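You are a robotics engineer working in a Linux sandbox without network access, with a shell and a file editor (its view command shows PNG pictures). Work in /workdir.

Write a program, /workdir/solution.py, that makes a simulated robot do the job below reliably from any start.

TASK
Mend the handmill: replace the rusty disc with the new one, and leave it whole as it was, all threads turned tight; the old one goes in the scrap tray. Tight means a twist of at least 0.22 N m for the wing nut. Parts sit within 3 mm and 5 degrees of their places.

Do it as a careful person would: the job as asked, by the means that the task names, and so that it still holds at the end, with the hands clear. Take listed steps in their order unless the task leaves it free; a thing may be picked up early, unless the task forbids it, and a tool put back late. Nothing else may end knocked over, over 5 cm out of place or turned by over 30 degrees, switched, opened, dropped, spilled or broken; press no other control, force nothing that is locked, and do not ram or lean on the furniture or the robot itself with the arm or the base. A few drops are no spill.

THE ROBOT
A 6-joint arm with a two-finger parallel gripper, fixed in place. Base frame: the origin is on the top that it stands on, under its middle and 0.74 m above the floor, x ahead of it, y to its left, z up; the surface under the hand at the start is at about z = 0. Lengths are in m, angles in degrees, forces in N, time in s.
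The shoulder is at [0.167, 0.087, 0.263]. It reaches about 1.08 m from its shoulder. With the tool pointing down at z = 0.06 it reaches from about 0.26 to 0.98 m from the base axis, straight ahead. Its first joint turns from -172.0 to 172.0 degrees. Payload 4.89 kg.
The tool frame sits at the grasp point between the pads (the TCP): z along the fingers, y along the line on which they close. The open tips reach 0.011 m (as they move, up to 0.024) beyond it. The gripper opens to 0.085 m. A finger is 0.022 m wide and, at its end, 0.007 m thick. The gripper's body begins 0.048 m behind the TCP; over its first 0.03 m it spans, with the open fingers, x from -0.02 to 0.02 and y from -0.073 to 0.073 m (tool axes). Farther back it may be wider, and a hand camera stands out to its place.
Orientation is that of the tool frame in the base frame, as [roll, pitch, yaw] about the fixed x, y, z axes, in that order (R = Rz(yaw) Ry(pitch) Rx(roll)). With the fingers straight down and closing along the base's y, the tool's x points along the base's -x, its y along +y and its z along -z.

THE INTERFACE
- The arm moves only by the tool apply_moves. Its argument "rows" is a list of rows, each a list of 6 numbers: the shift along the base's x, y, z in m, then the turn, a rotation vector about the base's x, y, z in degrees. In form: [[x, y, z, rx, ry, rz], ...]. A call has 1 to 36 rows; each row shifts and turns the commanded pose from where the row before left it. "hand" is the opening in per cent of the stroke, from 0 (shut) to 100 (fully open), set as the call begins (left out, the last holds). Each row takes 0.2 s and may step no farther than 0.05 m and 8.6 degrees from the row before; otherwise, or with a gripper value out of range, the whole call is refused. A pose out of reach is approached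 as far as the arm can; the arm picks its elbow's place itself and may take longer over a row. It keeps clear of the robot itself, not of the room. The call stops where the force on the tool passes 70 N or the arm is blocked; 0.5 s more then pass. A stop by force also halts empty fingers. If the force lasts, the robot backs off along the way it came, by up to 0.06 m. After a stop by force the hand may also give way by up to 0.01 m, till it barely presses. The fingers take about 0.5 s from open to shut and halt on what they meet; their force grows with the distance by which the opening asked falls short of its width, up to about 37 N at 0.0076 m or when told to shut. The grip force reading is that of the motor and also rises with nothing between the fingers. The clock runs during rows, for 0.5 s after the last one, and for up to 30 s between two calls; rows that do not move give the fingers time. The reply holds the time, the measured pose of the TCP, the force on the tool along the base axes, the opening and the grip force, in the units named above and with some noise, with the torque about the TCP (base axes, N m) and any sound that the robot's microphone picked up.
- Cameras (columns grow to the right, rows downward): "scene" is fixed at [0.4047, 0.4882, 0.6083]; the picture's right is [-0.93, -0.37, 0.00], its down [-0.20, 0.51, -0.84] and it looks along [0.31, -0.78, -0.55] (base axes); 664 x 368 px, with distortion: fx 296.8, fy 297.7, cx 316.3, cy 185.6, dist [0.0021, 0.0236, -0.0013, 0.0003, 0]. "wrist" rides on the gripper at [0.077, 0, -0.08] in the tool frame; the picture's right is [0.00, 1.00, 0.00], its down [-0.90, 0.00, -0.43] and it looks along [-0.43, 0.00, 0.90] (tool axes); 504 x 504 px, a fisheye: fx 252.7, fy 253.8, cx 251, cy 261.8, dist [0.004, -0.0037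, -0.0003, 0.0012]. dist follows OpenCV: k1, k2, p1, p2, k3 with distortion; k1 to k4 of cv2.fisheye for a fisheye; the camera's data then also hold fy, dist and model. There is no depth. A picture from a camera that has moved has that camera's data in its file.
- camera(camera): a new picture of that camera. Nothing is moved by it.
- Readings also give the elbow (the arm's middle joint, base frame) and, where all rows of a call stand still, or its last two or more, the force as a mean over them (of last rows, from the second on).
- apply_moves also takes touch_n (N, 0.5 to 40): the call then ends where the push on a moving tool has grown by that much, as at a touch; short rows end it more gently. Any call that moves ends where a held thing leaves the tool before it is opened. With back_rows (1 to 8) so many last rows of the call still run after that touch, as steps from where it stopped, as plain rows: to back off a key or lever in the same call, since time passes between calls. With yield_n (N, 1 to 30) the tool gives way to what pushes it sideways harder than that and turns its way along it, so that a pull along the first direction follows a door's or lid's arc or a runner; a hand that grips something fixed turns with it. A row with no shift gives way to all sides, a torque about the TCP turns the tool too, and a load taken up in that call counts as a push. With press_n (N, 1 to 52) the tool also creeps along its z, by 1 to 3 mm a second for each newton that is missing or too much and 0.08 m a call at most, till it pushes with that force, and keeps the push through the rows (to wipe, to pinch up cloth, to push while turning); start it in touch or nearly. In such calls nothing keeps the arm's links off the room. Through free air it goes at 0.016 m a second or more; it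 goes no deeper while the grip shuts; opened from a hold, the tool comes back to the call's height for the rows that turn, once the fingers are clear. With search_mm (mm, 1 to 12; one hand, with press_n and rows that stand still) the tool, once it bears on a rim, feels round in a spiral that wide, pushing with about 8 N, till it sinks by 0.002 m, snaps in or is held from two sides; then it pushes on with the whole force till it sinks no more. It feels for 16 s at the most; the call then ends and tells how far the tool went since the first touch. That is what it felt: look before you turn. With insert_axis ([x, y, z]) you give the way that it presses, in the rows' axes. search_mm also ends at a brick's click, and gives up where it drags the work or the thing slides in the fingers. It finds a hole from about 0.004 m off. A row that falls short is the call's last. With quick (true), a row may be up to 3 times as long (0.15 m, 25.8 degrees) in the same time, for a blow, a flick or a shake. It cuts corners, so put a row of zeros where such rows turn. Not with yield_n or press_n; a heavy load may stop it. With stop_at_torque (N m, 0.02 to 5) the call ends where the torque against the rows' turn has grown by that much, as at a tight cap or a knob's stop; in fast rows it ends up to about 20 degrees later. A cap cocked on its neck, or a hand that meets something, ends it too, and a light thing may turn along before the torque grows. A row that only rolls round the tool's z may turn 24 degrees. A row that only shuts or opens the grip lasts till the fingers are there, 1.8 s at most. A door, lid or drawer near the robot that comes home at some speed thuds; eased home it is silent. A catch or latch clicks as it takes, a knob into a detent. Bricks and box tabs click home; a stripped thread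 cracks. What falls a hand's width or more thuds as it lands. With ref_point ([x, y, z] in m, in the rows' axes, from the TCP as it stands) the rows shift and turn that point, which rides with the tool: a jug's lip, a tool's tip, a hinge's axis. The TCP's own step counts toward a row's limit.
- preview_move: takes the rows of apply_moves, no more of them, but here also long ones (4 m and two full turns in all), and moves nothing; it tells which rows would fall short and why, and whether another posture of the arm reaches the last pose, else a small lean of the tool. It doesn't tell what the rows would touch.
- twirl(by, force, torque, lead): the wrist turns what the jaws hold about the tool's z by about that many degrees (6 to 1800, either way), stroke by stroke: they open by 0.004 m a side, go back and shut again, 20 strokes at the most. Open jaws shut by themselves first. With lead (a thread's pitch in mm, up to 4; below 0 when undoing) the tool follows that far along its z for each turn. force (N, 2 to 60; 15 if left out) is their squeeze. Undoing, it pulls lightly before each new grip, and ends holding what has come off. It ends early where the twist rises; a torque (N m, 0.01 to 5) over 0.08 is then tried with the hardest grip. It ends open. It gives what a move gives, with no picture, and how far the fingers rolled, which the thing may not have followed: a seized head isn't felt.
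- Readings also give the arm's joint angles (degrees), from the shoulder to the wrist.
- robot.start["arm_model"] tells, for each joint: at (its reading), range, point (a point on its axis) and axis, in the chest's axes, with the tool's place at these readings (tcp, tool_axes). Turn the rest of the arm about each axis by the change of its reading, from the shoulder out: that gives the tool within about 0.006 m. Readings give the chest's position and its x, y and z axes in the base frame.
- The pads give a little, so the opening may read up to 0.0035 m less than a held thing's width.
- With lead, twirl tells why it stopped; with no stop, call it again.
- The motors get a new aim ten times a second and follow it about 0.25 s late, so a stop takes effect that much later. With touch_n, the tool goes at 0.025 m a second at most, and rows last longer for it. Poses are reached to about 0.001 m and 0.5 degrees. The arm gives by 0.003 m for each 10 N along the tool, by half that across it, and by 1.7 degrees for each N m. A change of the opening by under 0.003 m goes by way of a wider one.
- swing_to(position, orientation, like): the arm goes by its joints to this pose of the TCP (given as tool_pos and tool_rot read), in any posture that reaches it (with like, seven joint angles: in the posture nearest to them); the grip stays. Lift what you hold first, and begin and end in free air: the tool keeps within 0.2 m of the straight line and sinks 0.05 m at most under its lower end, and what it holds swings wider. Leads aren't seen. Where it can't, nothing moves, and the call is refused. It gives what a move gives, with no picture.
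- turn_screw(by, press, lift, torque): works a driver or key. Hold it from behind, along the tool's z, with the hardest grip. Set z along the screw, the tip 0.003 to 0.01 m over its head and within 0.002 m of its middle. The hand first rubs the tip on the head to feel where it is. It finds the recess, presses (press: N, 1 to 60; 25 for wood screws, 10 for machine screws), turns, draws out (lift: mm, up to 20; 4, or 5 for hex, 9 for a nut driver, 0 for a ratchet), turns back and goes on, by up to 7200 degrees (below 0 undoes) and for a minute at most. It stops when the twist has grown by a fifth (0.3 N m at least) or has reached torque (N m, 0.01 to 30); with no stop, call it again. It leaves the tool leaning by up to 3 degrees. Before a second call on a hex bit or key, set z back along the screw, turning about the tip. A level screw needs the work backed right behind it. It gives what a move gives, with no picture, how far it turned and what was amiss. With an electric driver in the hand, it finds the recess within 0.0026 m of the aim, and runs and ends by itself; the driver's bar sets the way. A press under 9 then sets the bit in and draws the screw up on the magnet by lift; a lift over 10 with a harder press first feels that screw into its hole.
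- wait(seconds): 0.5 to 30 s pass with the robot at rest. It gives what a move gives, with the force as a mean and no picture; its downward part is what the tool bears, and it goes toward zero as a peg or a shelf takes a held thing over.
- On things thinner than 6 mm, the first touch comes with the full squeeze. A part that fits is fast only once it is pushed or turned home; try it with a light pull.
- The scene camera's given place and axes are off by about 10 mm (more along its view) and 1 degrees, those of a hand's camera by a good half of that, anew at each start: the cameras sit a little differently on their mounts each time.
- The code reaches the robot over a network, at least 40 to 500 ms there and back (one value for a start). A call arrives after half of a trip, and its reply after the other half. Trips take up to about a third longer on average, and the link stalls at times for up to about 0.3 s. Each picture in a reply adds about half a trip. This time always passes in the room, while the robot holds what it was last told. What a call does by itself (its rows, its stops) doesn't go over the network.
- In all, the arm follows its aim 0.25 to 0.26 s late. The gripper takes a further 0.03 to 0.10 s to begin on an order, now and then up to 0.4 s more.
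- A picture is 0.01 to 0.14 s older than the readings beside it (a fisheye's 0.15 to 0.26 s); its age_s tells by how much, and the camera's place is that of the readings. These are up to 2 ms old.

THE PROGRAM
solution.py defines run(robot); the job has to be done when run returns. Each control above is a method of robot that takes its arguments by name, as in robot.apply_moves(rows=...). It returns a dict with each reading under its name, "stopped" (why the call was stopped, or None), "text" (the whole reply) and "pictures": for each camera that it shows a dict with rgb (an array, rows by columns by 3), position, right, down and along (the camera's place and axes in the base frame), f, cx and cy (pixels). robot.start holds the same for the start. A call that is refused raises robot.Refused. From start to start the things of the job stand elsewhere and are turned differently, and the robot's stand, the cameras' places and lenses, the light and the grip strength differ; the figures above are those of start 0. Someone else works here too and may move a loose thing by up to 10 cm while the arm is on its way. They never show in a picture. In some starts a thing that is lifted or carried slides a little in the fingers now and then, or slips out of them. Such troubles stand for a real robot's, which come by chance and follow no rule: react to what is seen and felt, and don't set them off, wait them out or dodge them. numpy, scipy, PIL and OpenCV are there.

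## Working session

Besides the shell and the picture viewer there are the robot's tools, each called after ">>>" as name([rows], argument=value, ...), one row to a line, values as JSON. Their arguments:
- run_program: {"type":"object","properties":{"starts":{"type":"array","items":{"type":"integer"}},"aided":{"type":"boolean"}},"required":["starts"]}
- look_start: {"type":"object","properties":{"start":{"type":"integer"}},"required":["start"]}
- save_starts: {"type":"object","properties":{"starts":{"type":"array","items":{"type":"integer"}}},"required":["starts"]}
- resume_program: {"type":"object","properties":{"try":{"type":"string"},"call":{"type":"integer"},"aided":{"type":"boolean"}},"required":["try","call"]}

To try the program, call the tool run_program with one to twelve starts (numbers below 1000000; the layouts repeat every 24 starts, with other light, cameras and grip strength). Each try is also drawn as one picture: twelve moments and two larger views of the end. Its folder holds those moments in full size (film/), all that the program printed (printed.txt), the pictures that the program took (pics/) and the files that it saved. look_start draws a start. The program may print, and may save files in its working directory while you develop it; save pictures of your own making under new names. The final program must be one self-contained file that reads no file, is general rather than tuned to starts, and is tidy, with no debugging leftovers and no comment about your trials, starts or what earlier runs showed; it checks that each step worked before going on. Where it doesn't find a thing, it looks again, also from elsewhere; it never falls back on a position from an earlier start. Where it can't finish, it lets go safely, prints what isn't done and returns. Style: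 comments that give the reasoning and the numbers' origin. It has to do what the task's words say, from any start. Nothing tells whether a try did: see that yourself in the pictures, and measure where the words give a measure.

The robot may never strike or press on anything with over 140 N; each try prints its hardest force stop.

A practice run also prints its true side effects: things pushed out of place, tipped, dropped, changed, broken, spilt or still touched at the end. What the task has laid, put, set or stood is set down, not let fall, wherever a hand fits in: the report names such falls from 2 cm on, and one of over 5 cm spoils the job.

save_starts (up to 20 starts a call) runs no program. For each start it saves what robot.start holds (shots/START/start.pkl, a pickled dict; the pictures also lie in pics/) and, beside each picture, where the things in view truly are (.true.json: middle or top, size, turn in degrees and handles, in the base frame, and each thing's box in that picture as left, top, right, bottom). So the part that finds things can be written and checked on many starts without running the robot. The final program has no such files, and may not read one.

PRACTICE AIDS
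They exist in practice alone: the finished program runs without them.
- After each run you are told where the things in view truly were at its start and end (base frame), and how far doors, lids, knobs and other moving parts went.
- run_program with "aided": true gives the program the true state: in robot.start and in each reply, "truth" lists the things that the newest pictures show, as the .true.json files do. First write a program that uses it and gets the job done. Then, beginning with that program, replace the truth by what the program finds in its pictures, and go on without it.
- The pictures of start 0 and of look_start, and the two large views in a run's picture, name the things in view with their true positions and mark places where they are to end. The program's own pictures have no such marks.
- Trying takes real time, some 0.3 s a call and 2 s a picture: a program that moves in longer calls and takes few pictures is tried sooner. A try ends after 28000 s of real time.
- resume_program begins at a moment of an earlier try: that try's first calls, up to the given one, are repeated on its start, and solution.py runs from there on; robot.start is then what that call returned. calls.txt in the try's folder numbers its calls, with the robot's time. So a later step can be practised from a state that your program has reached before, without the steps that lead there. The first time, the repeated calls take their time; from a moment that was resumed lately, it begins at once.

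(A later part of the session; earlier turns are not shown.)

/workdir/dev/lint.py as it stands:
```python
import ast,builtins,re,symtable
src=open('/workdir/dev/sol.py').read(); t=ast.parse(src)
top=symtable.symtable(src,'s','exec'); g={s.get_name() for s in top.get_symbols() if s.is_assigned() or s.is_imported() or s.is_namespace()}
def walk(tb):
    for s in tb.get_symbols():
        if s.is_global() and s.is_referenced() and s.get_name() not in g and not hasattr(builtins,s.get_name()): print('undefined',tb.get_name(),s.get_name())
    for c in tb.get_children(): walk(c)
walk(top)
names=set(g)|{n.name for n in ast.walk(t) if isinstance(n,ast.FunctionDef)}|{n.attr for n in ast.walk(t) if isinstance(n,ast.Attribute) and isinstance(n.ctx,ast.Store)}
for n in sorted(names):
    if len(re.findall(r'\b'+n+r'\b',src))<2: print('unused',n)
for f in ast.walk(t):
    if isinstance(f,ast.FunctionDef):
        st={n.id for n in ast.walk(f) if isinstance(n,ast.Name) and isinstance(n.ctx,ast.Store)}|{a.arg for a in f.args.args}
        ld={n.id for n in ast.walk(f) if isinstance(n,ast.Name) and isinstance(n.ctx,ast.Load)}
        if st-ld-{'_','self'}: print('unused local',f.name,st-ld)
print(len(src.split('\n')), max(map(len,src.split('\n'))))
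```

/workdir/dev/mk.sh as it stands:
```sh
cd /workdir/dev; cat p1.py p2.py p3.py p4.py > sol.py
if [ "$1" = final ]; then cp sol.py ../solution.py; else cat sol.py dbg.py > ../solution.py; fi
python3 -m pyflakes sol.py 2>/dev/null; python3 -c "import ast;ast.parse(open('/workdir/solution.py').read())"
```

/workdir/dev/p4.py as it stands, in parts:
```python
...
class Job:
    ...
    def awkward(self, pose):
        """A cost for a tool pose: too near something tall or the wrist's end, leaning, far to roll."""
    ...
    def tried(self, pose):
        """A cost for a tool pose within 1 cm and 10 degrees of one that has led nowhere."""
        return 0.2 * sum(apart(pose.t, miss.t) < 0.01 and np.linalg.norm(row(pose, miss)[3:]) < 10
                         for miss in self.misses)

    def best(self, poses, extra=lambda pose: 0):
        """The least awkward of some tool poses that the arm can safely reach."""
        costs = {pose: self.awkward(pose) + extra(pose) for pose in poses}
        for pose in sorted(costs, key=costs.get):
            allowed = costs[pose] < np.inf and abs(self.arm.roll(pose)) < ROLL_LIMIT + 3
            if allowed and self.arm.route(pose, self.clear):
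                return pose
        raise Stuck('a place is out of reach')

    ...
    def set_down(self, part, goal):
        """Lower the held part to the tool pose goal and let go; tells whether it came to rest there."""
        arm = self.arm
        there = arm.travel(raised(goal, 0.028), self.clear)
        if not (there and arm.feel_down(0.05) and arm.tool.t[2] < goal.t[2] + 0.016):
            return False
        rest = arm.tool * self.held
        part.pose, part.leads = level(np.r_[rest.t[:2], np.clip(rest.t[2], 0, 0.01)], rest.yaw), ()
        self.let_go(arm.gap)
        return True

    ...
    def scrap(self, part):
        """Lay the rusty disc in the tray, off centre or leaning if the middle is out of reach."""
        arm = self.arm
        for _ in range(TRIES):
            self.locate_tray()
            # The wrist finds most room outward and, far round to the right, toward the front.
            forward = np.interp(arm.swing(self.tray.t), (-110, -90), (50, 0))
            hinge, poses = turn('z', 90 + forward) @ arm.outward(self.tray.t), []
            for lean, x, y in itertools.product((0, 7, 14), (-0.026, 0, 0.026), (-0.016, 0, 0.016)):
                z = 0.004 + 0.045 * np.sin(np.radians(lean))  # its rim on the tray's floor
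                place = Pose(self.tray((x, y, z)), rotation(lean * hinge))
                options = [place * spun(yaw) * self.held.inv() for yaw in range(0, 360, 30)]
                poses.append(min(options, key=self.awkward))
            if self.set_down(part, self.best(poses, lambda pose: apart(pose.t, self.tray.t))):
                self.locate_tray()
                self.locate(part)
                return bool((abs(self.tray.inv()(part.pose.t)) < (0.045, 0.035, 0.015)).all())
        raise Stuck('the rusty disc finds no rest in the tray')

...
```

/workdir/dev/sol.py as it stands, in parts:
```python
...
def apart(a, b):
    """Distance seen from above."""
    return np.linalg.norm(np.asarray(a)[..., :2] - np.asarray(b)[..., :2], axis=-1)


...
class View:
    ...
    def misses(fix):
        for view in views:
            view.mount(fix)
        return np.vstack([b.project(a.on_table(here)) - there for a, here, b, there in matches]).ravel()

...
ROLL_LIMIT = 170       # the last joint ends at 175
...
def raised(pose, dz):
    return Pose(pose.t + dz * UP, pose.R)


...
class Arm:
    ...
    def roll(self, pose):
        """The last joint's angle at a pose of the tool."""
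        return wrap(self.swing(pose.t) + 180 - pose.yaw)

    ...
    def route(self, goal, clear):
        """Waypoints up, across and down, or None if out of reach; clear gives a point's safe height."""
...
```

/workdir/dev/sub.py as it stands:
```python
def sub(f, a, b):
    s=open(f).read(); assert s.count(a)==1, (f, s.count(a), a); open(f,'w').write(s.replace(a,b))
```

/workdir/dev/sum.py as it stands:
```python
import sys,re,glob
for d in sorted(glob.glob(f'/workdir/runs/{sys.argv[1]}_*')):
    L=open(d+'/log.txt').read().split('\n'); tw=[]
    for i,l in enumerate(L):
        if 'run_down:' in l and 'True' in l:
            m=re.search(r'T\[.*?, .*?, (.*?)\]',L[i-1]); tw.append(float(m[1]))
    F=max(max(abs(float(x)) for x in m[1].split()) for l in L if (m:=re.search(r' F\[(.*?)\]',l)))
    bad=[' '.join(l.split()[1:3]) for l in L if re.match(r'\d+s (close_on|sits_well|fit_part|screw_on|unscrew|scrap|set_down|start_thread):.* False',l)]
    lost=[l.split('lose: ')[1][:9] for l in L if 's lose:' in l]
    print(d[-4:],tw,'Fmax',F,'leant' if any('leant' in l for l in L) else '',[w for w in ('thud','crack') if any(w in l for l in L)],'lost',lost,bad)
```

>>> run_program(starts=[14000,14013,14014,14015,14016,14017,14018,14019,14020,14021,14022,14023])

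```text
start 14000: the program ran to its end; ended at 858 s after 484 calls; force stops 0; side effects: none; picture: runs/074_start14000/film.png
truly, at the start (base frame, m): handmill body middle [0.359, -0.212, 0.07], turned 142.0 degrees; new disc middle [0.771, -0.344, 0.023], turned -100.0 degrees; mill yoke middle [0.365, -0.204, 0.117], turned 142.0 degrees; wing nut middle [0.415, -0.244, 0.14], turned 142.0 degrees; wing nut middle [0.314, -0.165, 0.14], turned 142.0 degrees; rusty disc middle [0.365, -0.204, 0.099], turned 142.0 degrees; scrap tray top [0.071, -0.278, 0.004], turned -170.0 degrees
truly, at the end (base frame, m): handmill body middle [0.358, -0.212, 0.07], turned 142.0 degrees; new disc middle [0.364, -0.204, 0.099], turned -128.0 degrees; mill yoke middle [0.364, -0.205, 0.117], turned 142.0 degrees; wing nut middle [0.415, -0.244, 0.14], turned 153.0 degrees; wing nut middle [0.314, -0.165, 0.14], turned -20.0 degrees; rusty disc middle [0.1, -0.289, 0.017], turned 90.0 degrees; scrap tray top [0.071, -0.278, 0.004], turned -170.0 degrees; scrap tray middle [0.071, -0.278, 0.014], turned -170.0 degrees; mill leaflet middle [0.059, -0.55, 0.133], turned 174.0 degrees
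The new disc has slipped and is fetched again.
A wing nut is turned tight with 0.66 N m.
A wing nut is turned tight with 0.67 N m.
The mill is mended.
t 858.2 calls 484

start 14013: the program ran to its end; ended at 807 s after 447 calls; force stops 0; side effects: none; picture: runs/074_start14013/film.png
truly, at the start (base frame, m): handmill body middle [0.478, -0.142, 0.07], turned -80.0 degrees; new disc middle [0.437, 0.183, 0.023], turned 99.0 degrees; mill yoke middle [0.468, -0.144, 0.117], turned -80.0 degrees; wing nut middle [0.457, -0.081, 0.14], turned -80.0 degrees; wing nut middle [0.479, -0.207, 0.14], turned -80.0 degrees; rusty disc middle [0.468, -0.144, 0.099], turned -80.0 degrees; scrap tray top [0.722, -0.327, 0.004], turned -52.0 degrees
truly, at the end (base frame, m): handmill body middle [0.476, -0.142, 0.07], turned -80.0 degrees; new disc middle [0.467, -0.143, 0.099], turned 101.0 degrees; mill yoke middle [0.467, -0.144, 0.117], turned -80.0 degrees; wing nut middle [0.455, -0.08, 0.14], turned -171.0 degrees; wing nut middle [0.478, -0.206, 0.14], turned 170.0 degrees; rusty disc middle [0.723, -0.325, 0.017], turned -56.0 degrees; scrap tray top [0.722, -0.327, 0.004], turned -52.0 degrees; scrap tray middle [0.722, -0.327, 0.014], turned -52.0 degrees
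A wing nut is turned tight with 0.68 N m.
A wing nut is turned tight with 0.81 N m.
The mill is mended.
t 806.8 calls 447

start 14014: the program ran to its end; ended at 421 s after 240 calls; force stops 0; side effects: none; picture: runs/074_start14014/film.png
truly, at the start (base frame, m): handmill body middle [0.327, -0.312, 0.07], turned 165.0 degrees; new disc middle [0.672, -0.25, 0.023], turned -137.0 degrees; mill yoke middle [0.33, -0.302, 0.117], turned 165.0 degrees; wing nut middle [0.392, -0.319, 0.14], turned 165.0 degrees; wing nut middle [0.268, -0.286, 0.14], turned 165.0 degrees; rusty disc middle [0.33, -0.302, 0.099], turned 165.0 degrees; scrap tray top [0.085, -0.289, 0.004], turned 171.0 degrees; mill parts board middle [0.663, -0.213, 0.005], turned -175.0 degrees
truly, at the end (base frame, m): handmill body middle [0.327, -0.311, 0.07], turned 165.0 degrees; new disc middle [0.672, -0.25, 0.023], turned -137.0 degrees; mill yoke middle [0.516, -0.463, 0.039], turned 180.0 degrees; wing nut middle [0.57, -0.172, 0.022], turned -139.0 degrees; wing nut middle [0.641, -0.108, 0.022], turned -138.0 degrees; rusty disc middle [0.465, -0.096, 0.013], turned 180.0 degrees; scrap tray top [0.085, -0.289, 0.004], turned 171.0 degrees; mill parts board middle [0.663, -0.213, 0.005], turned -175.0 degrees
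Stopped, as the rusty disc finds no rest in the tray. Not done: scrap the rusty disc, fit the new disc, turn it square, put the yoke back, screw a wing nut tight, screw a wing nut tight, leave the mill whole in its place.
t 421.0 calls 240

start 14015: the program ran to its end; ended at 725 s after 437 calls; force stops 0; side effects: none; picture: runs/074_start14015/film.png
truly, at the start (base frame, m): handmill body middle [0.361, -0.265, 0.07], turned -162.0 degrees; new disc middle [0.696, -0.359, 0.023], turned -85.0 degrees; mill yoke middle [0.358, -0.255, 0.117], turned -162.0 degrees; wing nut middle [0.419, -0.235, 0.14], turned -162.0 degrees; wing nut middle [0.297, -0.275, 0.14], turned -162.0 degrees; rusty disc middle [0.358, -0.255, 0.099], turned -162.0 degrees; scrap tray top [0.116, -0.286, 0.004], turned 177.0 degrees; mill leaflet middle [0.161, -0.55, 0.133], turned 179.0 degrees
truly, at the end (base frame, m): handmill body middle [0.36, -0.264, 0.07], turned -162.0 degrees; new disc middle [0.357, -0.255, 0.099], turned -72.0 degrees; mill yoke middle [0.357, -0.255, 0.117], turned -162.0 degrees; wing nut middle [0.418, -0.235, 0.14], turned -13.0 degrees; wing nut middle [0.296, -0.274, 0.14], turned 147.0 degrees; rusty disc middle [0.118, -0.286, 0.017], turned 90.0 degrees; scrap tray top [0.116, -0.286, 0.004], turned 177.0 degrees; mill leaflet middle [0.161, -0.55, 0.133], turned 179.0 degrees; scrap tray middle [0.116, -0.286, 0.014], turned 177.0 degrees
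A wing nut is turned tight with 0.64 N m.
A wing nut is turned tight with 0.60 N m.
The mill is mended.
t 725.4 calls 437

start 14016: the program ran to its end; ended at 1103 s after 586 calls; force stops 0; side effects: none; picture: runs/074_start14016/film.png
truly, at the start (base frame, m): handmill body middle [0.326, -0.073, 0.07], turned -172.0 degrees; new disc middle [0.732, 0.078, 0.023], turned 100.0 degrees; mill yoke middle [0.325, -0.064, 0.117], turned -172.0 degrees; wing nut middle [0.388, -0.054, 0.14], turned -172.0 degrees; wing nut middle [0.261, -0.073, 0.14], turned -172.0 degrees; rusty disc middle [0.325, -0.064, 0.099], turned -172.0 degrees; scrap tray top [0.109, -0.283, 0.004], turned -164.0 degrees; mill parts board middle [0.669, 0.076, 0.005], turned -113.0 degrees
truly, at the end (base frame, m): handmill body middle [0.326, -0.072, 0.07], turned -171.0 degrees; new disc middle [0.325, -0.062, 0.099], turned 8.0 degrees; mill yoke middle [0.323, -0.062, 0.117], turned -171.0 degrees; wing nut middle [0.387, -0.052, 0.14], turned -166.0 degrees; wing nut middle [0.261, -0.072, 0.14], turned 171.0 degrees; rusty disc middle [0.115, -0.28, 0.017], turned 150.0 degrees; scrap tray top [0.109, -0.283, 0.004], turned -164.0 degrees; mill parts board middle [0.669, 0.076, 0.005], turned -113.0 degrees
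The wing nut has slipped and is fetched again.
A wing nut is turned tight with 0.51 N m.
A wing nut is turned tight with 0.76 N m.
The mill is mended.
t 1102.7 calls 586

start 14017: the program ran to its end; ended at 914 s after 444 calls; force stops 0; side effects: none; picture: runs/074_start14017/film.png
truly, at the start (base frame, m): handmill body middle [0.446, -0.07, 0.07], turned -76.0 degrees; new disc middle [0.297, 0.171, 0.023], turned 9.0 degrees; mill yoke middle [0.436, -0.072, 0.117], turned -76.0 degrees; wing nut middle [0.421, -0.01, 0.14], turned -76.0 degrees; wing nut middle [0.451, -0.134, 0.14], turned -76.0 degrees; rusty disc middle [0.436, -0.072, 0.099], turned -76.0 degrees; scrap tray top [0.624, -0.293, 0.004], turned -63.0 degrees
truly, at the end (base frame, m): handmill body middle [0.446, -0.069, 0.07], turned -76.0 degrees; new disc middle [0.436, -0.072, 0.099], turned -76.0 degrees; mill yoke middle [0.436, -0.072, 0.117], turned -76.0 degrees; wing nut middle [0.421, -0.009, 0.14], turned -165.0 degrees; wing nut middle [0.451, -0.134, 0.14], turned -174.0 degrees; rusty disc middle [0.624, -0.291, 0.017], turned -90.0 degrees; scrap tray top [0.624, -0.293, 0.004], turned -63.0 degrees; scrap tray middle [0.624, -0.293, 0.014], turned -63.0 degrees; mill leaflet middle [0.794, -0.006, 0.133], turned -45.0 degrees
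A wing nut is turned tight with 0.65 N m.
A wing nut is turned tight with 0.55 N m.
The mill is mended.
t 914.0 calls 444

start 14018: the program ran to its end; ended at 810 s after 439 calls; force stops 0; side effects: none; picture: runs/074_start14018/film.png
truly, at the start (base frame, m): handmill body middle [0.164, 0.495, 0.07], turned 45.0 degrees; new disc middle [0.041, 0.358, 0.013], turned 9.0 degrees; mill yoke middle [0.171, 0.488, 0.117], turned 45.0 degrees; wing nut middle [0.126, 0.443, 0.14], turned 45.0 degrees; wing nut middle [0.217, 0.533, 0.14], turned 45.0 degrees; rusty disc middle [0.171, 0.488, 0.099], turned 45.0 degrees; scrap tray top [0.333, 0.689, 0.004], turned 18.0 degrees
truly, at the end (base frame, m): handmill body middle [0.164, 0.494, 0.07], turned 45.0 degrees; new disc middle [0.172, 0.487, 0.099], turned -45.0 degrees; mill yoke middle [0.172, 0.488, 0.117], turned 45.0 degrees; wing nut middle [0.126, 0.442, 0.14], turned 104.0 degrees; wing nut middle [0.217, 0.532, 0.14], turned -79.0 degrees; rusty disc middle [0.333, 0.688, 0.017], turned 60.0 degrees; scrap tray top [0.333, 0.689, 0.004], turned 18.0 degrees; scrap tray middle [0.333, 0.689, 0.014], turned 18.0 degrees; mill leaflet middle [0.12, 0.926, 0.133], turned 38.0 degrees
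A wing nut is turned tight with 0.57 N m.
A wing nut is turned tight with 0.67 N m.
The mill is mended.
t 809.7 calls 439

start 14019: the program ran to its end; ended at 926 s after 445 calls; force stops 0; side effects: none; picture: runs/074_start14019/film.png
truly, at the start (base frame, m): handmill body middle [0.275, -0.312, 0.07], turned -92.0 degrees; new disc middle [0.403, -0.05, 0.023], turned -170.0 degrees; mill yoke middle [0.265, -0.312, 0.117], turned -92.0 degrees; wing nut middle [0.268, -0.248, 0.14], turned -92.0 degrees; wing nut middle [0.262, -0.376, 0.14], turned -92.0 degrees; rusty disc middle [0.265, -0.312, 0.099], turned -92.0 degrees; scrap tray top [0.219, -0.594, 0.004], turned -61.0 degrees; scrap tray middle [0.219, -0.594, 0.014], turned -61.0 degrees; mill leaflet middle [0.568, -0.525, 0.133], turned -94.0 degrees
truly, at the end (base frame, m): handmill body middle [0.275, -0.312, 0.07], turned -92.0 degrees; new disc middle [0.264, -0.311, 0.099], turned 178.0 degrees; mill yoke middle [0.265, -0.31, 0.117], turned -92.0 degrees; wing nut middle [0.267, -0.247, 0.14], turned -33.0 degrees; wing nut middle [0.262, -0.375, 0.14], turned 136.0 degrees; rusty disc middle [0.219, -0.594, 0.017], turned -90.0 degrees; scrap tray top [0.219, -0.594, 0.004], turned -61.0 degrees; mill leaflet middle [0.568, -0.525, 0.133], turned -94.0 degrees; scrap tray middle [0.219, -0.594, 0.014], turned -61.0 degrees
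A wing nut is turned tight with 0.51 N m.
A wing nut is turned tight with 0.78 N m.
The mill is mended.
t 926.2 calls 445

start 14020: the program ran to its end; ended at 756 s after 435 calls; force stops 0; side effects: none; picture: runs/074_start14020/film.png
truly, at the start (base frame, m): handmill body middle [0.406, 0.01, 0.07], turned -43.0 degrees; new disc middle [0.322, 0.319, 0.023], turned 118.0 degrees; mill yoke middle [0.399, 0.003, 0.117], turned -43.0 degrees; wing nut middle [0.352, 0.046, 0.14], turned -43.0 degrees; wing nut middle [0.445, -0.041, 0.14], turned -43.0 degrees; rusty disc middle [0.399, 0.003, 0.099], turned -43.0 degrees; scrap tray top [0.571, -0.211, 0.004], turned -17.0 degrees; mill parts board middle [0.239, 0.266, 0.005], turned -48.0 degrees
truly, at the end (base frame, m): handmill body middle [0.405, 0.01, 0.07], turned -43.0 degrees; new disc middle [0.398, 0.003, 0.099], turned 48.0 degrees; mill yoke middle [0.398, 0.003, 0.117], turned -43.0 degrees; wing nut middle [0.351, 0.046, 0.14], turned -159.0 degrees; wing nut middle [0.445, -0.041, 0.14], turned -167.0 degrees; rusty disc middle [0.571, -0.211, 0.017], turned -60.0 degrees; scrap tray top [0.571, -0.211, 0.004], turned -17.0 degrees; scrap tray middle [0.571, -0.211, 0.014], turned -17.0 degrees; mill leaflet middle [0.823, -0.091, 0.133], turned -43.0 degrees
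A wing nut is turned tight with 0.58 N m.
A wing nut is turned tight with 0.60 N m.
The mill is mended.
t 755.8 calls 435

start 14021: the program ran to its end; ended at 870 s after 487 calls; force stops 0; side effects: none; picture: runs/074_start14021/film.png
truly, at the start (base frame, m): handmill body middle [0.342, 0.011, 0.07], turned -165.0 degrees; new disc middle [0.558, 0.185, 0.022], turned -28.0 degrees; mill yoke middle [0.339, 0.02, 0.117], turned -165.0 degrees; wing nut middle [0.401, 0.037, 0.14], turned -165.0 degrees; wing nut middle [0.277, 0.004, 0.14], turned -165.0 degrees; rusty disc middle [0.339, 0.02, 0.099], turned -165.0 degrees; scrap tray top [0.214, -0.245, 0.004], turned -144.0 degrees; mill parts board middle [0.608, 0.32, 0.005], turned -125.0 degrees
truly, at the end (base frame, m): handmill body middle [0.341, 0.013, 0.07], turned -162.0 degrees; new disc middle [0.338, 0.023, 0.099], turned -71.0 degrees; mill yoke middle [0.339, 0.023, 0.117], turned -162.0 degrees; wing nut middle [0.399, 0.042, 0.14], turned 33.0 degrees; wing nut middle [0.278, 0.003, 0.14], turned 17.0 degrees; rusty disc middle [0.222, -0.24, 0.017], turned 150.0 degrees; scrap tray top [0.214, -0.245, 0.004], turned -144.0 degrees; mill leaflet middle [0.408, -0.38, 0.133], turned -133.0 degrees; scrap tray middle [0.214, -0.245, 0.014], turned -144.0 degrees
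A wing nut is turned tight with 0.53 N m.
A wing nut is turned tight with 0.56 N m.
The mill is mended.
t 869.9 calls 487

start 14022: the program ran to its end; ended at 976 s after 516 calls; force stops 0; side effects: none; picture: runs/074_start14022/film.png
truly, at the start (base frame, m): handmill body middle [0.307, 0.162, 0.07], turned -127.0 degrees; new disc middle [0.37, 0.434, 0.023], turned 79.0 degrees; mill yoke middle [0.299, 0.168, 0.117], turned -127.0 degrees; wing nut middle [0.337, 0.219, 0.14], turned -127.0 degrees; wing nut middle [0.261, 0.117, 0.14], turned -127.0 degrees; rusty disc middle [0.299, 0.168, 0.099], turned -127.0 degrees; scrap tray top [0.283, -0.161, 0.004], turned -99.0 degrees; mill leaflet middle [0.578, -0.105, 0.133], turned -91.0 degrees
truly, at the end (base frame, m): handmill body middle [0.305, 0.165, 0.07], turned -124.0 degrees; new disc middle [0.297, 0.171, 0.099], turned 55.0 degrees; mill yoke middle [0.297, 0.172, 0.117], turned -124.0 degrees; wing nut middle [0.333, 0.224, 0.14], turned -123.0 degrees; wing nut middle [0.261, 0.118, 0.14], turned 42.0 degrees; rusty disc middle [0.299, -0.165, 0.017], turned 146.0 degrees; scrap tray top [0.283, -0.161, 0.004], turned -99.0 degrees; mill parts board middle [0.229, 0.496, 0.005], turned -97.0 degrees
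A wing nut is turned tight with 0.71 N m.
A wing nut is turned tight with 0.66 N m.
The mill is mended.
t 975.5 calls 516

start 14023: the program ran to its end; ended at 747 s after 432 calls; force stops 0; side effects: none; picture: runs/074_start14023/film.png
truly, at the start (base frame, m): handmill body middle [0.49, -0.143, 0.07], turned -39.0 degrees; new disc middle [0.429, 0.105, 0.021], turned 102.0 degrees; mill yoke middle [0.484, -0.151, 0.117], turned -39.0 degrees; wing nut middle [0.434, -0.11, 0.14], turned -39.0 degrees; wing nut middle [0.534, -0.191, 0.14], turned -39.0 degrees; rusty disc middle [0.484, -0.151, 0.099], turned -39.0 degrees; scrap tray top [0.714, -0.36, 0.004], turned -65.0 degrees; scrap tray middle [0.714, -0.36, 0.014], turned -65.0 degrees
truly, at the end (base frame, m): handmill body middle [0.489, -0.143, 0.07], turned -39.0 degrees; new disc middle [0.482, -0.151, 0.099], turned 51.0 degrees; mill yoke middle [0.482, -0.15, 0.117], turned -39.0 degrees; wing nut middle [0.433, -0.11, 0.14], turned 4.0 degrees; wing nut middle [0.533, -0.191, 0.14], turned -175.0 degrees; rusty disc middle [0.715, -0.36, 0.017], turned -30.0 degrees; scrap tray top [0.714, -0.36, 0.004], turned -65.0 degrees; mill leaflet middle [0.851, -0.107, 0.133], turned -37.0 degrees; scrap tray middle [0.714, -0.36, 0.014], turned -65.0 degrees
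A wing nut is turned tight with 0.59 N m.
A wing nut is turned tight with 0.59 N m.
The mill is mended.
t 746.8 calls 432
```

```bash
cd /workdir; python3 dev/sum.py 074; awk '/take: rusty/{on=1} on' runs/074_start14014/log.txt | cut -c1-260 | head -70
```

```text
4000 [0.66, 0.67] Fmax 9.6  [] lost ['new disc '] ['set_down: rusty']
4013 [0.68, 0.81] Fmax 11.8  [] lost [] []
4014 [] Fmax 9.7  [] lost [] ['set_down: rusty', 'set_down: rusty', 'set_down: rusty', 'set_down: rusty', 'set_down: rusty', 'set_down: rusty']
4015 [0.64, 0.6] Fmax 10.2  [] lost [] []
4016 [0.51, 0.76] Fmax 15.6  ['thud'] lost ['wing nut '] ['unscrew: wing']
4017 [0.65, 0.55] Fmax 8.6  [] lost [] []
4018 [0.57, 0.67] Fmax 8.8  [] lost [] []
4019 [0.51, 0.78] Fmax 11.4  [] lost [] []
4020 [0.58, 0.6] Fmax 8.4  [] lost [] []
4021 [0.53, 0.56] Fmax 17.6  [] lost [] []
4022 [0.71, 0.66] Fmax 15.8  [] lost [] ['sits_well: yoke', 'fit_part: yoke', 'sits_well: yoke']
4023 [0.59, 0.59] Fmax 8.6  [] lost [] []
347s take: rusty disc True
  #189 350s scrap.locate_tray.look_at.travel n14 dz100.2 rz-60  -> [ 171.2 -347.5  249.9] j-108.3 F[ 0.5 -0.1 -3.3] T[-0.03, 0.04, 0.0] g32.1/29 
350s locate_tray:  
350s best: <83.6 -289.0 37.6 y180.0 t180.0> awk 0.00
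  #193 354s scrap.set_down.travel n12 dz-184.4 rz-14  -> [  83.8 -289.    67. ] j-112.9 F[ 0.5  1.2 -2.4] T[0.01, 0.01, 0.03] g32.1/29 
  #194 356s scrap.set_down.feel_down n13 dz-50.0 rz0 touch=3 -> [  83.4 -290.1   42.3] j-112.9 F[-0.8 -0.7 -3.3] T[-0.02, -0.03, 0.02] g32.1/28 out of reach, approached as far as the arm can: row 8 (row 8: the arm would meet the robot's body; short by 0.004 m 
356s set_down: rusty disc False
  #196 360s scrap.locate_tray.look_at.travel n13 dz207.7 rz14  -> [ 171.5 -346.9  249.9] j-107.7 F[ 0.2  0.4 -2.3] T[-0.02, 0.01, 0.02] g32.1/29 
360s locate_tray:  
360s best: <83.6 -289.0 37.6 y180.0 t180.0> awk 0.00
  #200 364s scrap.set_down.travel n12 dz-184.4 rz-14  -> [  84.3 -288.9   65.8] j-113.0 F[ 0.5 -0.5 -3.5] T[-0.02, 0.01, 0.0] g32.1/29 
  #201 366s scrap.set_down.feel_down n13 dz-50.0 rz0 touch=3 -> [  84.1 -288.9   38.2] j-113.0 F[ 0.3  0.4 -3.4] T[0.02, 0.0, -0.02] g32.1/29 out of reach, approached as far as the arm can: row 8 (row 8: the arm would meet the robot's body; short by 0.004 m an
366s set_down: rusty disc False
  #203 369s scrap.locate_tray.look_at.travel n13 dz211.8 rz14  -> [ 169.6 -347.3  249.8] j-107.9 F[-0.4 -0.5 -2.6] T[-0.03, -0.02, 0.03] g32.1/29 
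369s locate_tray:  
  #205 preview scrap.best.route n4 would fall short: row 3, 4 (row 3: the arm would meet the robot's body; short by 0.006 m and 0.0 degrees; no c
369s best: <83.6 -289.0 37.6 y180.0 t180.0> awk 0.00
  #208 373s scrap.set_down.travel n12 dz-184.4 rz-14  -> [  84.3 -288.    65.9] j-112.5 F[-0.4  0.5 -2.9] T[0.01, 0.01, -0.02] g32.1/29 
  #209 375s scrap.set_down.feel_down n13 dz-50.0 rz0 touch=3 -> [  83.4 -288.7   40.3] j-112.6 F[-0.1  0.9 -3.5] T[-0.01, 0.0, 0.02] g32.1/28 out of reach, approached as far as the arm can: row 8 (row 8: the arm would meet the robot's body; short by 0.004 m an
375s set_down: rusty disc False
  #211 379s scrap.locate_tray.look_at.travel n13 dz209.7 rz14  -> [ 171.1 -348.   250.6] j-107.7 F[-0.4 -0.1 -3.7] T[-0.03, -0.05, 0.0] g32.1/29 
379s locate_tray:  
379s best: <83.6 -289.0 37.6 y180.0 t180.0> awk 0.00
  #215 382s scrap.set_down.travel n12 dz-184.6 rz-14  -> [  83.3 -288.1   66.2] j-113.0 F[-0.3  0.  -4.1] T[0.01, -0.01, -0.01] g32.1/29 
  #216 385s scrap.set_down.feel_down n13 dz-50.0 rz0 touch=3 -> [  83.  -288.6   39.5] j-113.0 F[-1.3  1.4 -3.5] T[0.03, -0.01, -0.01] g32.1/29 out of reach, approached as far as the arm can: row 8 (row 8: the arm would meet the robot's body; short by 0.004 m 
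385s set_down: rusty disc False
  #218 388s scrap.locate_tray.look_at.travel n13 dz210.5 rz14  -> [ 170.2 -347.5  250.4] j-107.7 F[ 0.3  1.1 -3.3] T[0.02, 0.02, 0.02] g32.1/29 
388s locate_tray:  
388s best: <83.6 -289.0 37.6 y180.0 t180.0> awk 0.00
  #222 392s scrap.set_down.travel n12 dz-184.5 rz-14  -> [  83.7 -289.1   64.8] j-112.6 F[-1.4 -0.3 -3.5] T[-0.02, 0.01, 0.03] g32.1/29 
  #223 394s scrap.set_down.feel_down n13 dz-50.0 rz0 touch=3 -> [  83.7 -289.8   38.7] j-112.6 F[-0.5  0.6 -3.6] T[-0.04, 0.01, -0.01] g32.1/28 out of reach, approached as far as the arm can: row 8 (row 8: the arm would meet the robot's body; short by 0.003 m 
394s set_down: rusty disc False
  #225 397s scrap.locate_tray.look_at.travel n13 dz211.3 rz14  -> [ 170.9 -345.7  249. ] j-107.8 F[-0.6  0.1 -3.6] T[0.01, 0.02, 0.04] g32.1/29 
397s locate_tray:  
  #227 preview scrap.best.route n4 would fall short: row 3, 4 (row 3: the arm would meet the robot's body; short by 0.005 m and 0.0 degrees; no c
397s best: <83.6 -289.0 37.6 y180.0 t180.0> awk 0.00
  #230 401s scrap.set_down.travel n12 dz-184.2 rz-14  -> [  83.3 -289.2   66.4] j-113.1 F[-0.6  0.2 -3.2] T[-0.01, 0.0, 0.02] g32.1/29 
  #231 403s scrap.set_down.feel_down n13 dz-50.0 rz0 touch=3 -> [  82.9 -289.2   41.1] j-113.2 F[ 0.4  0.1 -3.6] T[0.02, -0.02, 0.01] g32.1/29 out of reach, approached as far as the arm can: row 8 (row 8: the arm would meet the robot's body; short by 0.004 m a
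403s set_down: rusty disc False
403s scrap RAISED Stuck the rusty disc finds no rest in the tray
403s move RAISED Stuck the rusty disc finds no rest in the tray
403s sits_well: rusty disc True held <-0.4 -0.0 33.6 y90.0 t180.0> share 0.65 held:
403s free_places: [465. -97.   0.]
403s best: <465.0 -97.4 33.6 y-90.0 t180.0> awk 0.00
  #234 412s withdraw.park.set_down.travel n36 dz92.5 rz90  -> [465.3 -96.5 133.5] j-122.3 F[ 0.   0.4 -3.9] T[0.0, 0.0, 0.01] g32.1/28 
  #235 413s withdraw.park.set_down.travel n4 dz-72.0 rz0  -> [465.  -95.6  62.1] j-122.2 F[ 0.4 -0.1 -3.5] T[0.01, 0.01, 0.02] g32.1/29 
  #236 416s withdraw.park.set_down.feel_down n13 dz-50.0 rz0 touch=3 -> [464.7 -96.5  33.5] j-122.3 F[ 0.1  0.  -3.6] T[-0.02, 0.0, 0.02] g32.1/29 stopped in row 9: TOUCH
  #237 417s withdraw.park.set_down.let_go.open n1 dz0.0 rz0 hand=56.6 -> [464.7 -96.5  33.5] j-122.3 F[ 0.2 -0.  -0.6] T[0.01, 0.01, -0.01] g48.1/0 
  #238 418s withdraw.park.set_down.let_go n3 dz45.0 rz0  -> [465.4 -96.6  78. ] j-122.2 F[-0.5 -0.3 -0.4] T[-0.02, -0.01, -0.03] g48.1/0 
418s set_down: rusty disc True
418s park: rusty disc True
  #239 419s withdraw.open n1 dz0.0 rz0 hand=75.4 -> [465.4 -96.6  77.9] j-122.2 F[ 0.  -0.4 -0.1] T[0.0, -0.01, -0.02] g64.4/0 
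  #240 421s withdraw n7 dz221.5 rz-0  -> [464.4 -95.4 300.5] j-122.2 F[-1.1  0.  -0.5] T[-0.02, 0.02, 0.01] g64.4/0 
421s withdraw:  
```

View /workdir/runs/074_start14014/film.png

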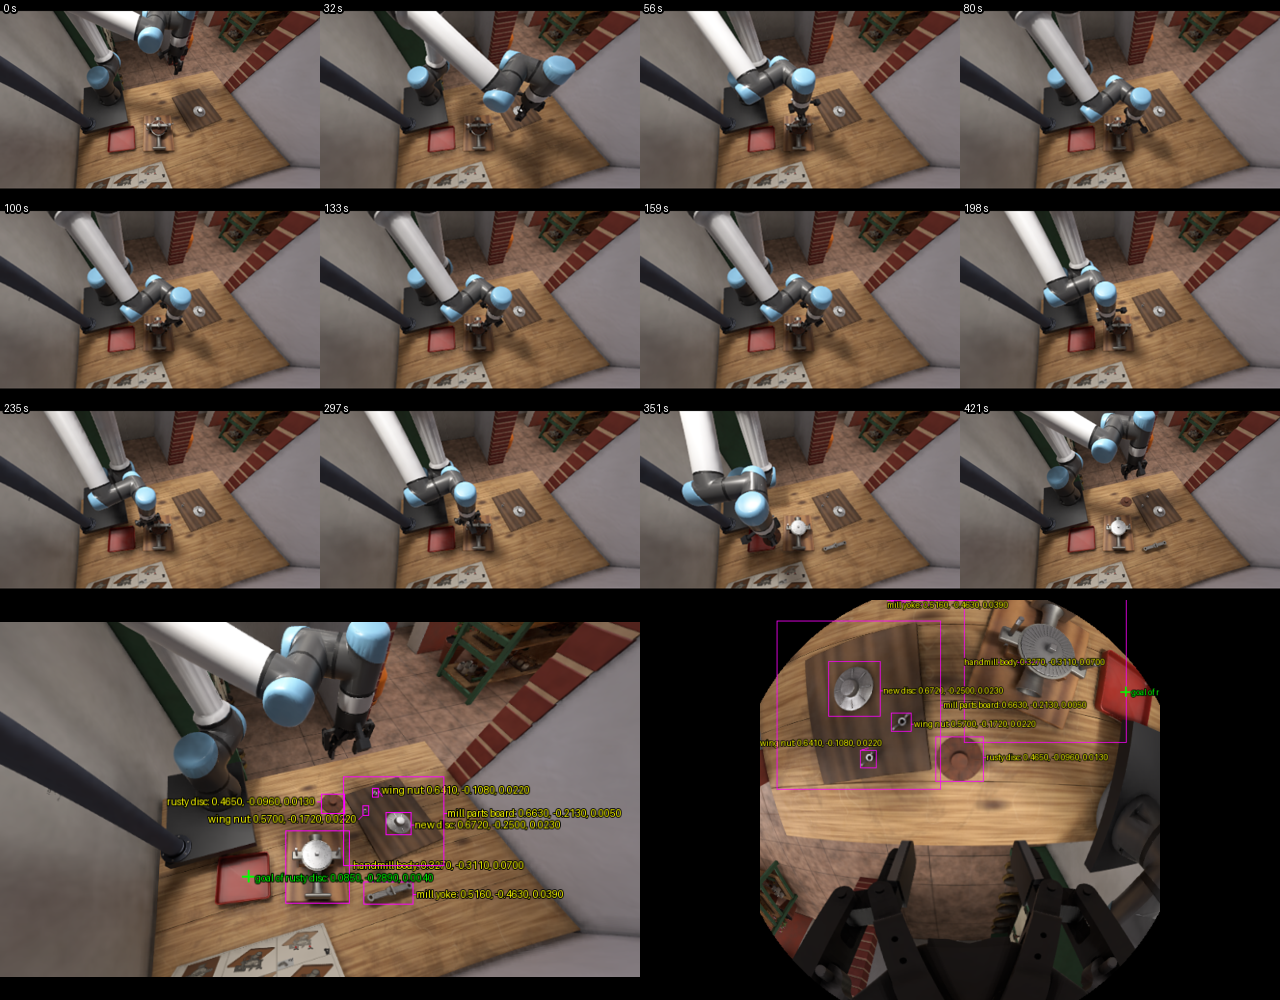

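```bash
cd /workdir/dev; grep -h "set_down.*out of reach" ../runs/07[24]_*/log.txt | cut -c1-150; grep -c "out of reach" ../runs/07[24]_*/log.txt | grep -v ":0"; grep -n -A12 "def set_down" p4_052.py
cat > ed.py <<'E'
from sub import sub
f='p4.py'
sub(f,'''        """The least awkward of some tool poses that the arm can safely reach."""''',
'''        """The least awkward of some tool poses that the arm can safely reach, with 15 mm left to feel down."""''')
sub(f,'''            if allowed and self.arm.route(pose, self.clear):''','''            if allowed and self.arm.route(raised(pose, -0.015), self.clear):''')
sub(f,'''arm.tool.t[2] < goal.t[2] + 0.016):
            return False
''','''arm.tool.t[2] < goal.t[2] + 0.016):
            self.misses.append(goal)
            return False
''')
sub(f,'''self.best(poses, lambda pose: apart(pose.t, self.tray.t))):''','''self.best(poses, lambda pose: apart(pose.t, self.tray.t) + self.tried(pose))):''')
E
python3 ed.py; sh mk.sh; python3 lint.py;  awk 'length>110{print FILENAME":"FNR": "length": "$0}' p4.py
```

```text
  #197 383s scrap.set_down.feel_down n13 dz-50.0 rz0 touch=3 -> [ 117.5 -279.4   40.4] j-106.4 F[-0.4 -0.3 -3.7] T[0.03, -0.05, -0.01] g32.2/29 out of
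  #207 395s scrap.set_down.feel_down n13 dz-50.0 rz0 touch=3 -> [ 116.3 -281.3   37.9] j-106.3 F[0.2 3.8 8.1] T[-0.25, 0.01, 0.01] g32.2/29 out of rea
  #194 383s scrap.set_down.feel_down n13 dz-50.0 rz0 touch=3 -> [  73.3 -278.5   50.4] j-116.0 F[-0.5  0.1 -3.4] T[-0.02, 0.03, 0.03] g31.8/32 out of 
  #194 356s scrap.set_down.feel_down n13 dz-50.0 rz0 touch=3 -> [  83.4 -290.1   42.3] j-112.9 F[-0.8 -0.7 -3.3] T[-0.02, -0.03, 0.02] g32.1/28 out of
  #201 366s scrap.set_down.feel_down n13 dz-50.0 rz0 touch=3 -> [  84.1 -288.9   38.2] j-113.0 F[ 0.3  0.4 -3.4] T[0.02, 0.0, -0.02] g32.1/29 out of r
  #209 375s scrap.set_down.feel_down n13 dz-50.0 rz0 touch=3 -> [  83.4 -288.7   40.3] j-112.6 F[-0.1  0.9 -3.5] T[-0.01, 0.0, 0.02] g32.1/28 out of r
  #216 385s scrap.set_down.feel_down n13 dz-50.0 rz0 touch=3 -> [  83.  -288.6   39.5] j-113.0 F[-1.3  1.4 -3.5] T[0.03, -0.01, -0.01] g32.1/29 out of
  #223 394s scrap.set_down.feel_down n13 dz-50.0 rz0 touch=3 -> [  83.7 -289.8   38.7] j-112.6 F[-0.5  0.6 -3.6] T[-0.04, 0.01, -0.01] g32.1/28 out of
  #231 403s scrap.set_down.feel_down n13 dz-50.0 rz0 touch=3 -> [  82.9 -289.2   41.1] j-113.2 F[ 0.4  0.1 -3.6] T[0.02, -0.02, 0.01] g32.1/29 out of 
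../runs/072_start14009/log.txt:2
../runs/074_start14000/log.txt:1
../runs/074_start14014/log.txt:6
395:    def set_down(self, part, goal):
396-        """Lower the held part to the tool pose goal and let go; tells whether it came to rest there."""
397-        arm = self.arm
398-        there = arm.travel(raised(goal, 0.028), self.clear)
399-        if not (there and arm.feel_down(0.05) and arm.tool.t[2] < goal.t[2] + 0.016):
400-            return False
401-        rest = arm.tool * self.held
402-        part.pose = level(np.r_[rest.t[:2], np.clip(rest.t[2], 0, 0.01)], rest.yaw)
403-        self.let_go(part)
404-        return True
405-
406-    def park(self, part):
407-        """Set the held part down in a free place; a toppled one a quarter turn more upright, if may be."""
unused __call__
unused __mul__
unused run
1603 113
p4.py:193: 111:         """The least awkward of some tool poses that the arm can safely reach, with 15 mm left to feel down."""
p4.py:533: 113:             if self.set_down(part, self.best(poses, lambda pose: apart(pose.t, self.tray.t) + self.tried(pose))):
```

```bash
cd /workdir/dev; cat > ed.py <<'E'
from sub import sub
f='p4.py'
sub(f,'''        """The least awkward of some tool poses that the arm can safely reach, with 15 mm left to feel down."""
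        costs = {pose: self.awkward(pose) + extra(pose) for pose in poses}
        for pose in sorted(costs, key=costs.get):
            allowed = costs[pose] < np.inf and abs(self.arm.roll(pose)) < ROLL_LIMIT + 3
            if allowed and self.arm.route(raised(pose, -0.015), self.clear):
''','''        """The least awkward of some tool poses in safe reach; if may be, with reach left to feel down."""
        costs = {pose: self.awkward(pose) + extra(pose) for pose in poses}
        for spare, pose in itertools.product((0.015, 0), sorted(costs, key=costs.get)):
            allowed = costs[pose] < np.inf and abs(self.arm.roll(pose)) < ROLL_LIMIT + 3
            if allowed and self.arm.route(raised(pose, -spare), self.clear):
''')
sub(f,'''            if self.set_down(part, self.best(poses, lambda pose: apart(pose.t, self.tray.t) + self.tried(pose))):
''','''            goal = self.best(poses, lambda pose: apart(pose.t, self.tray.t) + self.tried(pose))
            if self.set_down(part, goal):
''')
E
python3 ed.py; sh mk.sh; python3 lint.py
```

```text
unused __call__
unused __mul__
unused run
1604 110
```

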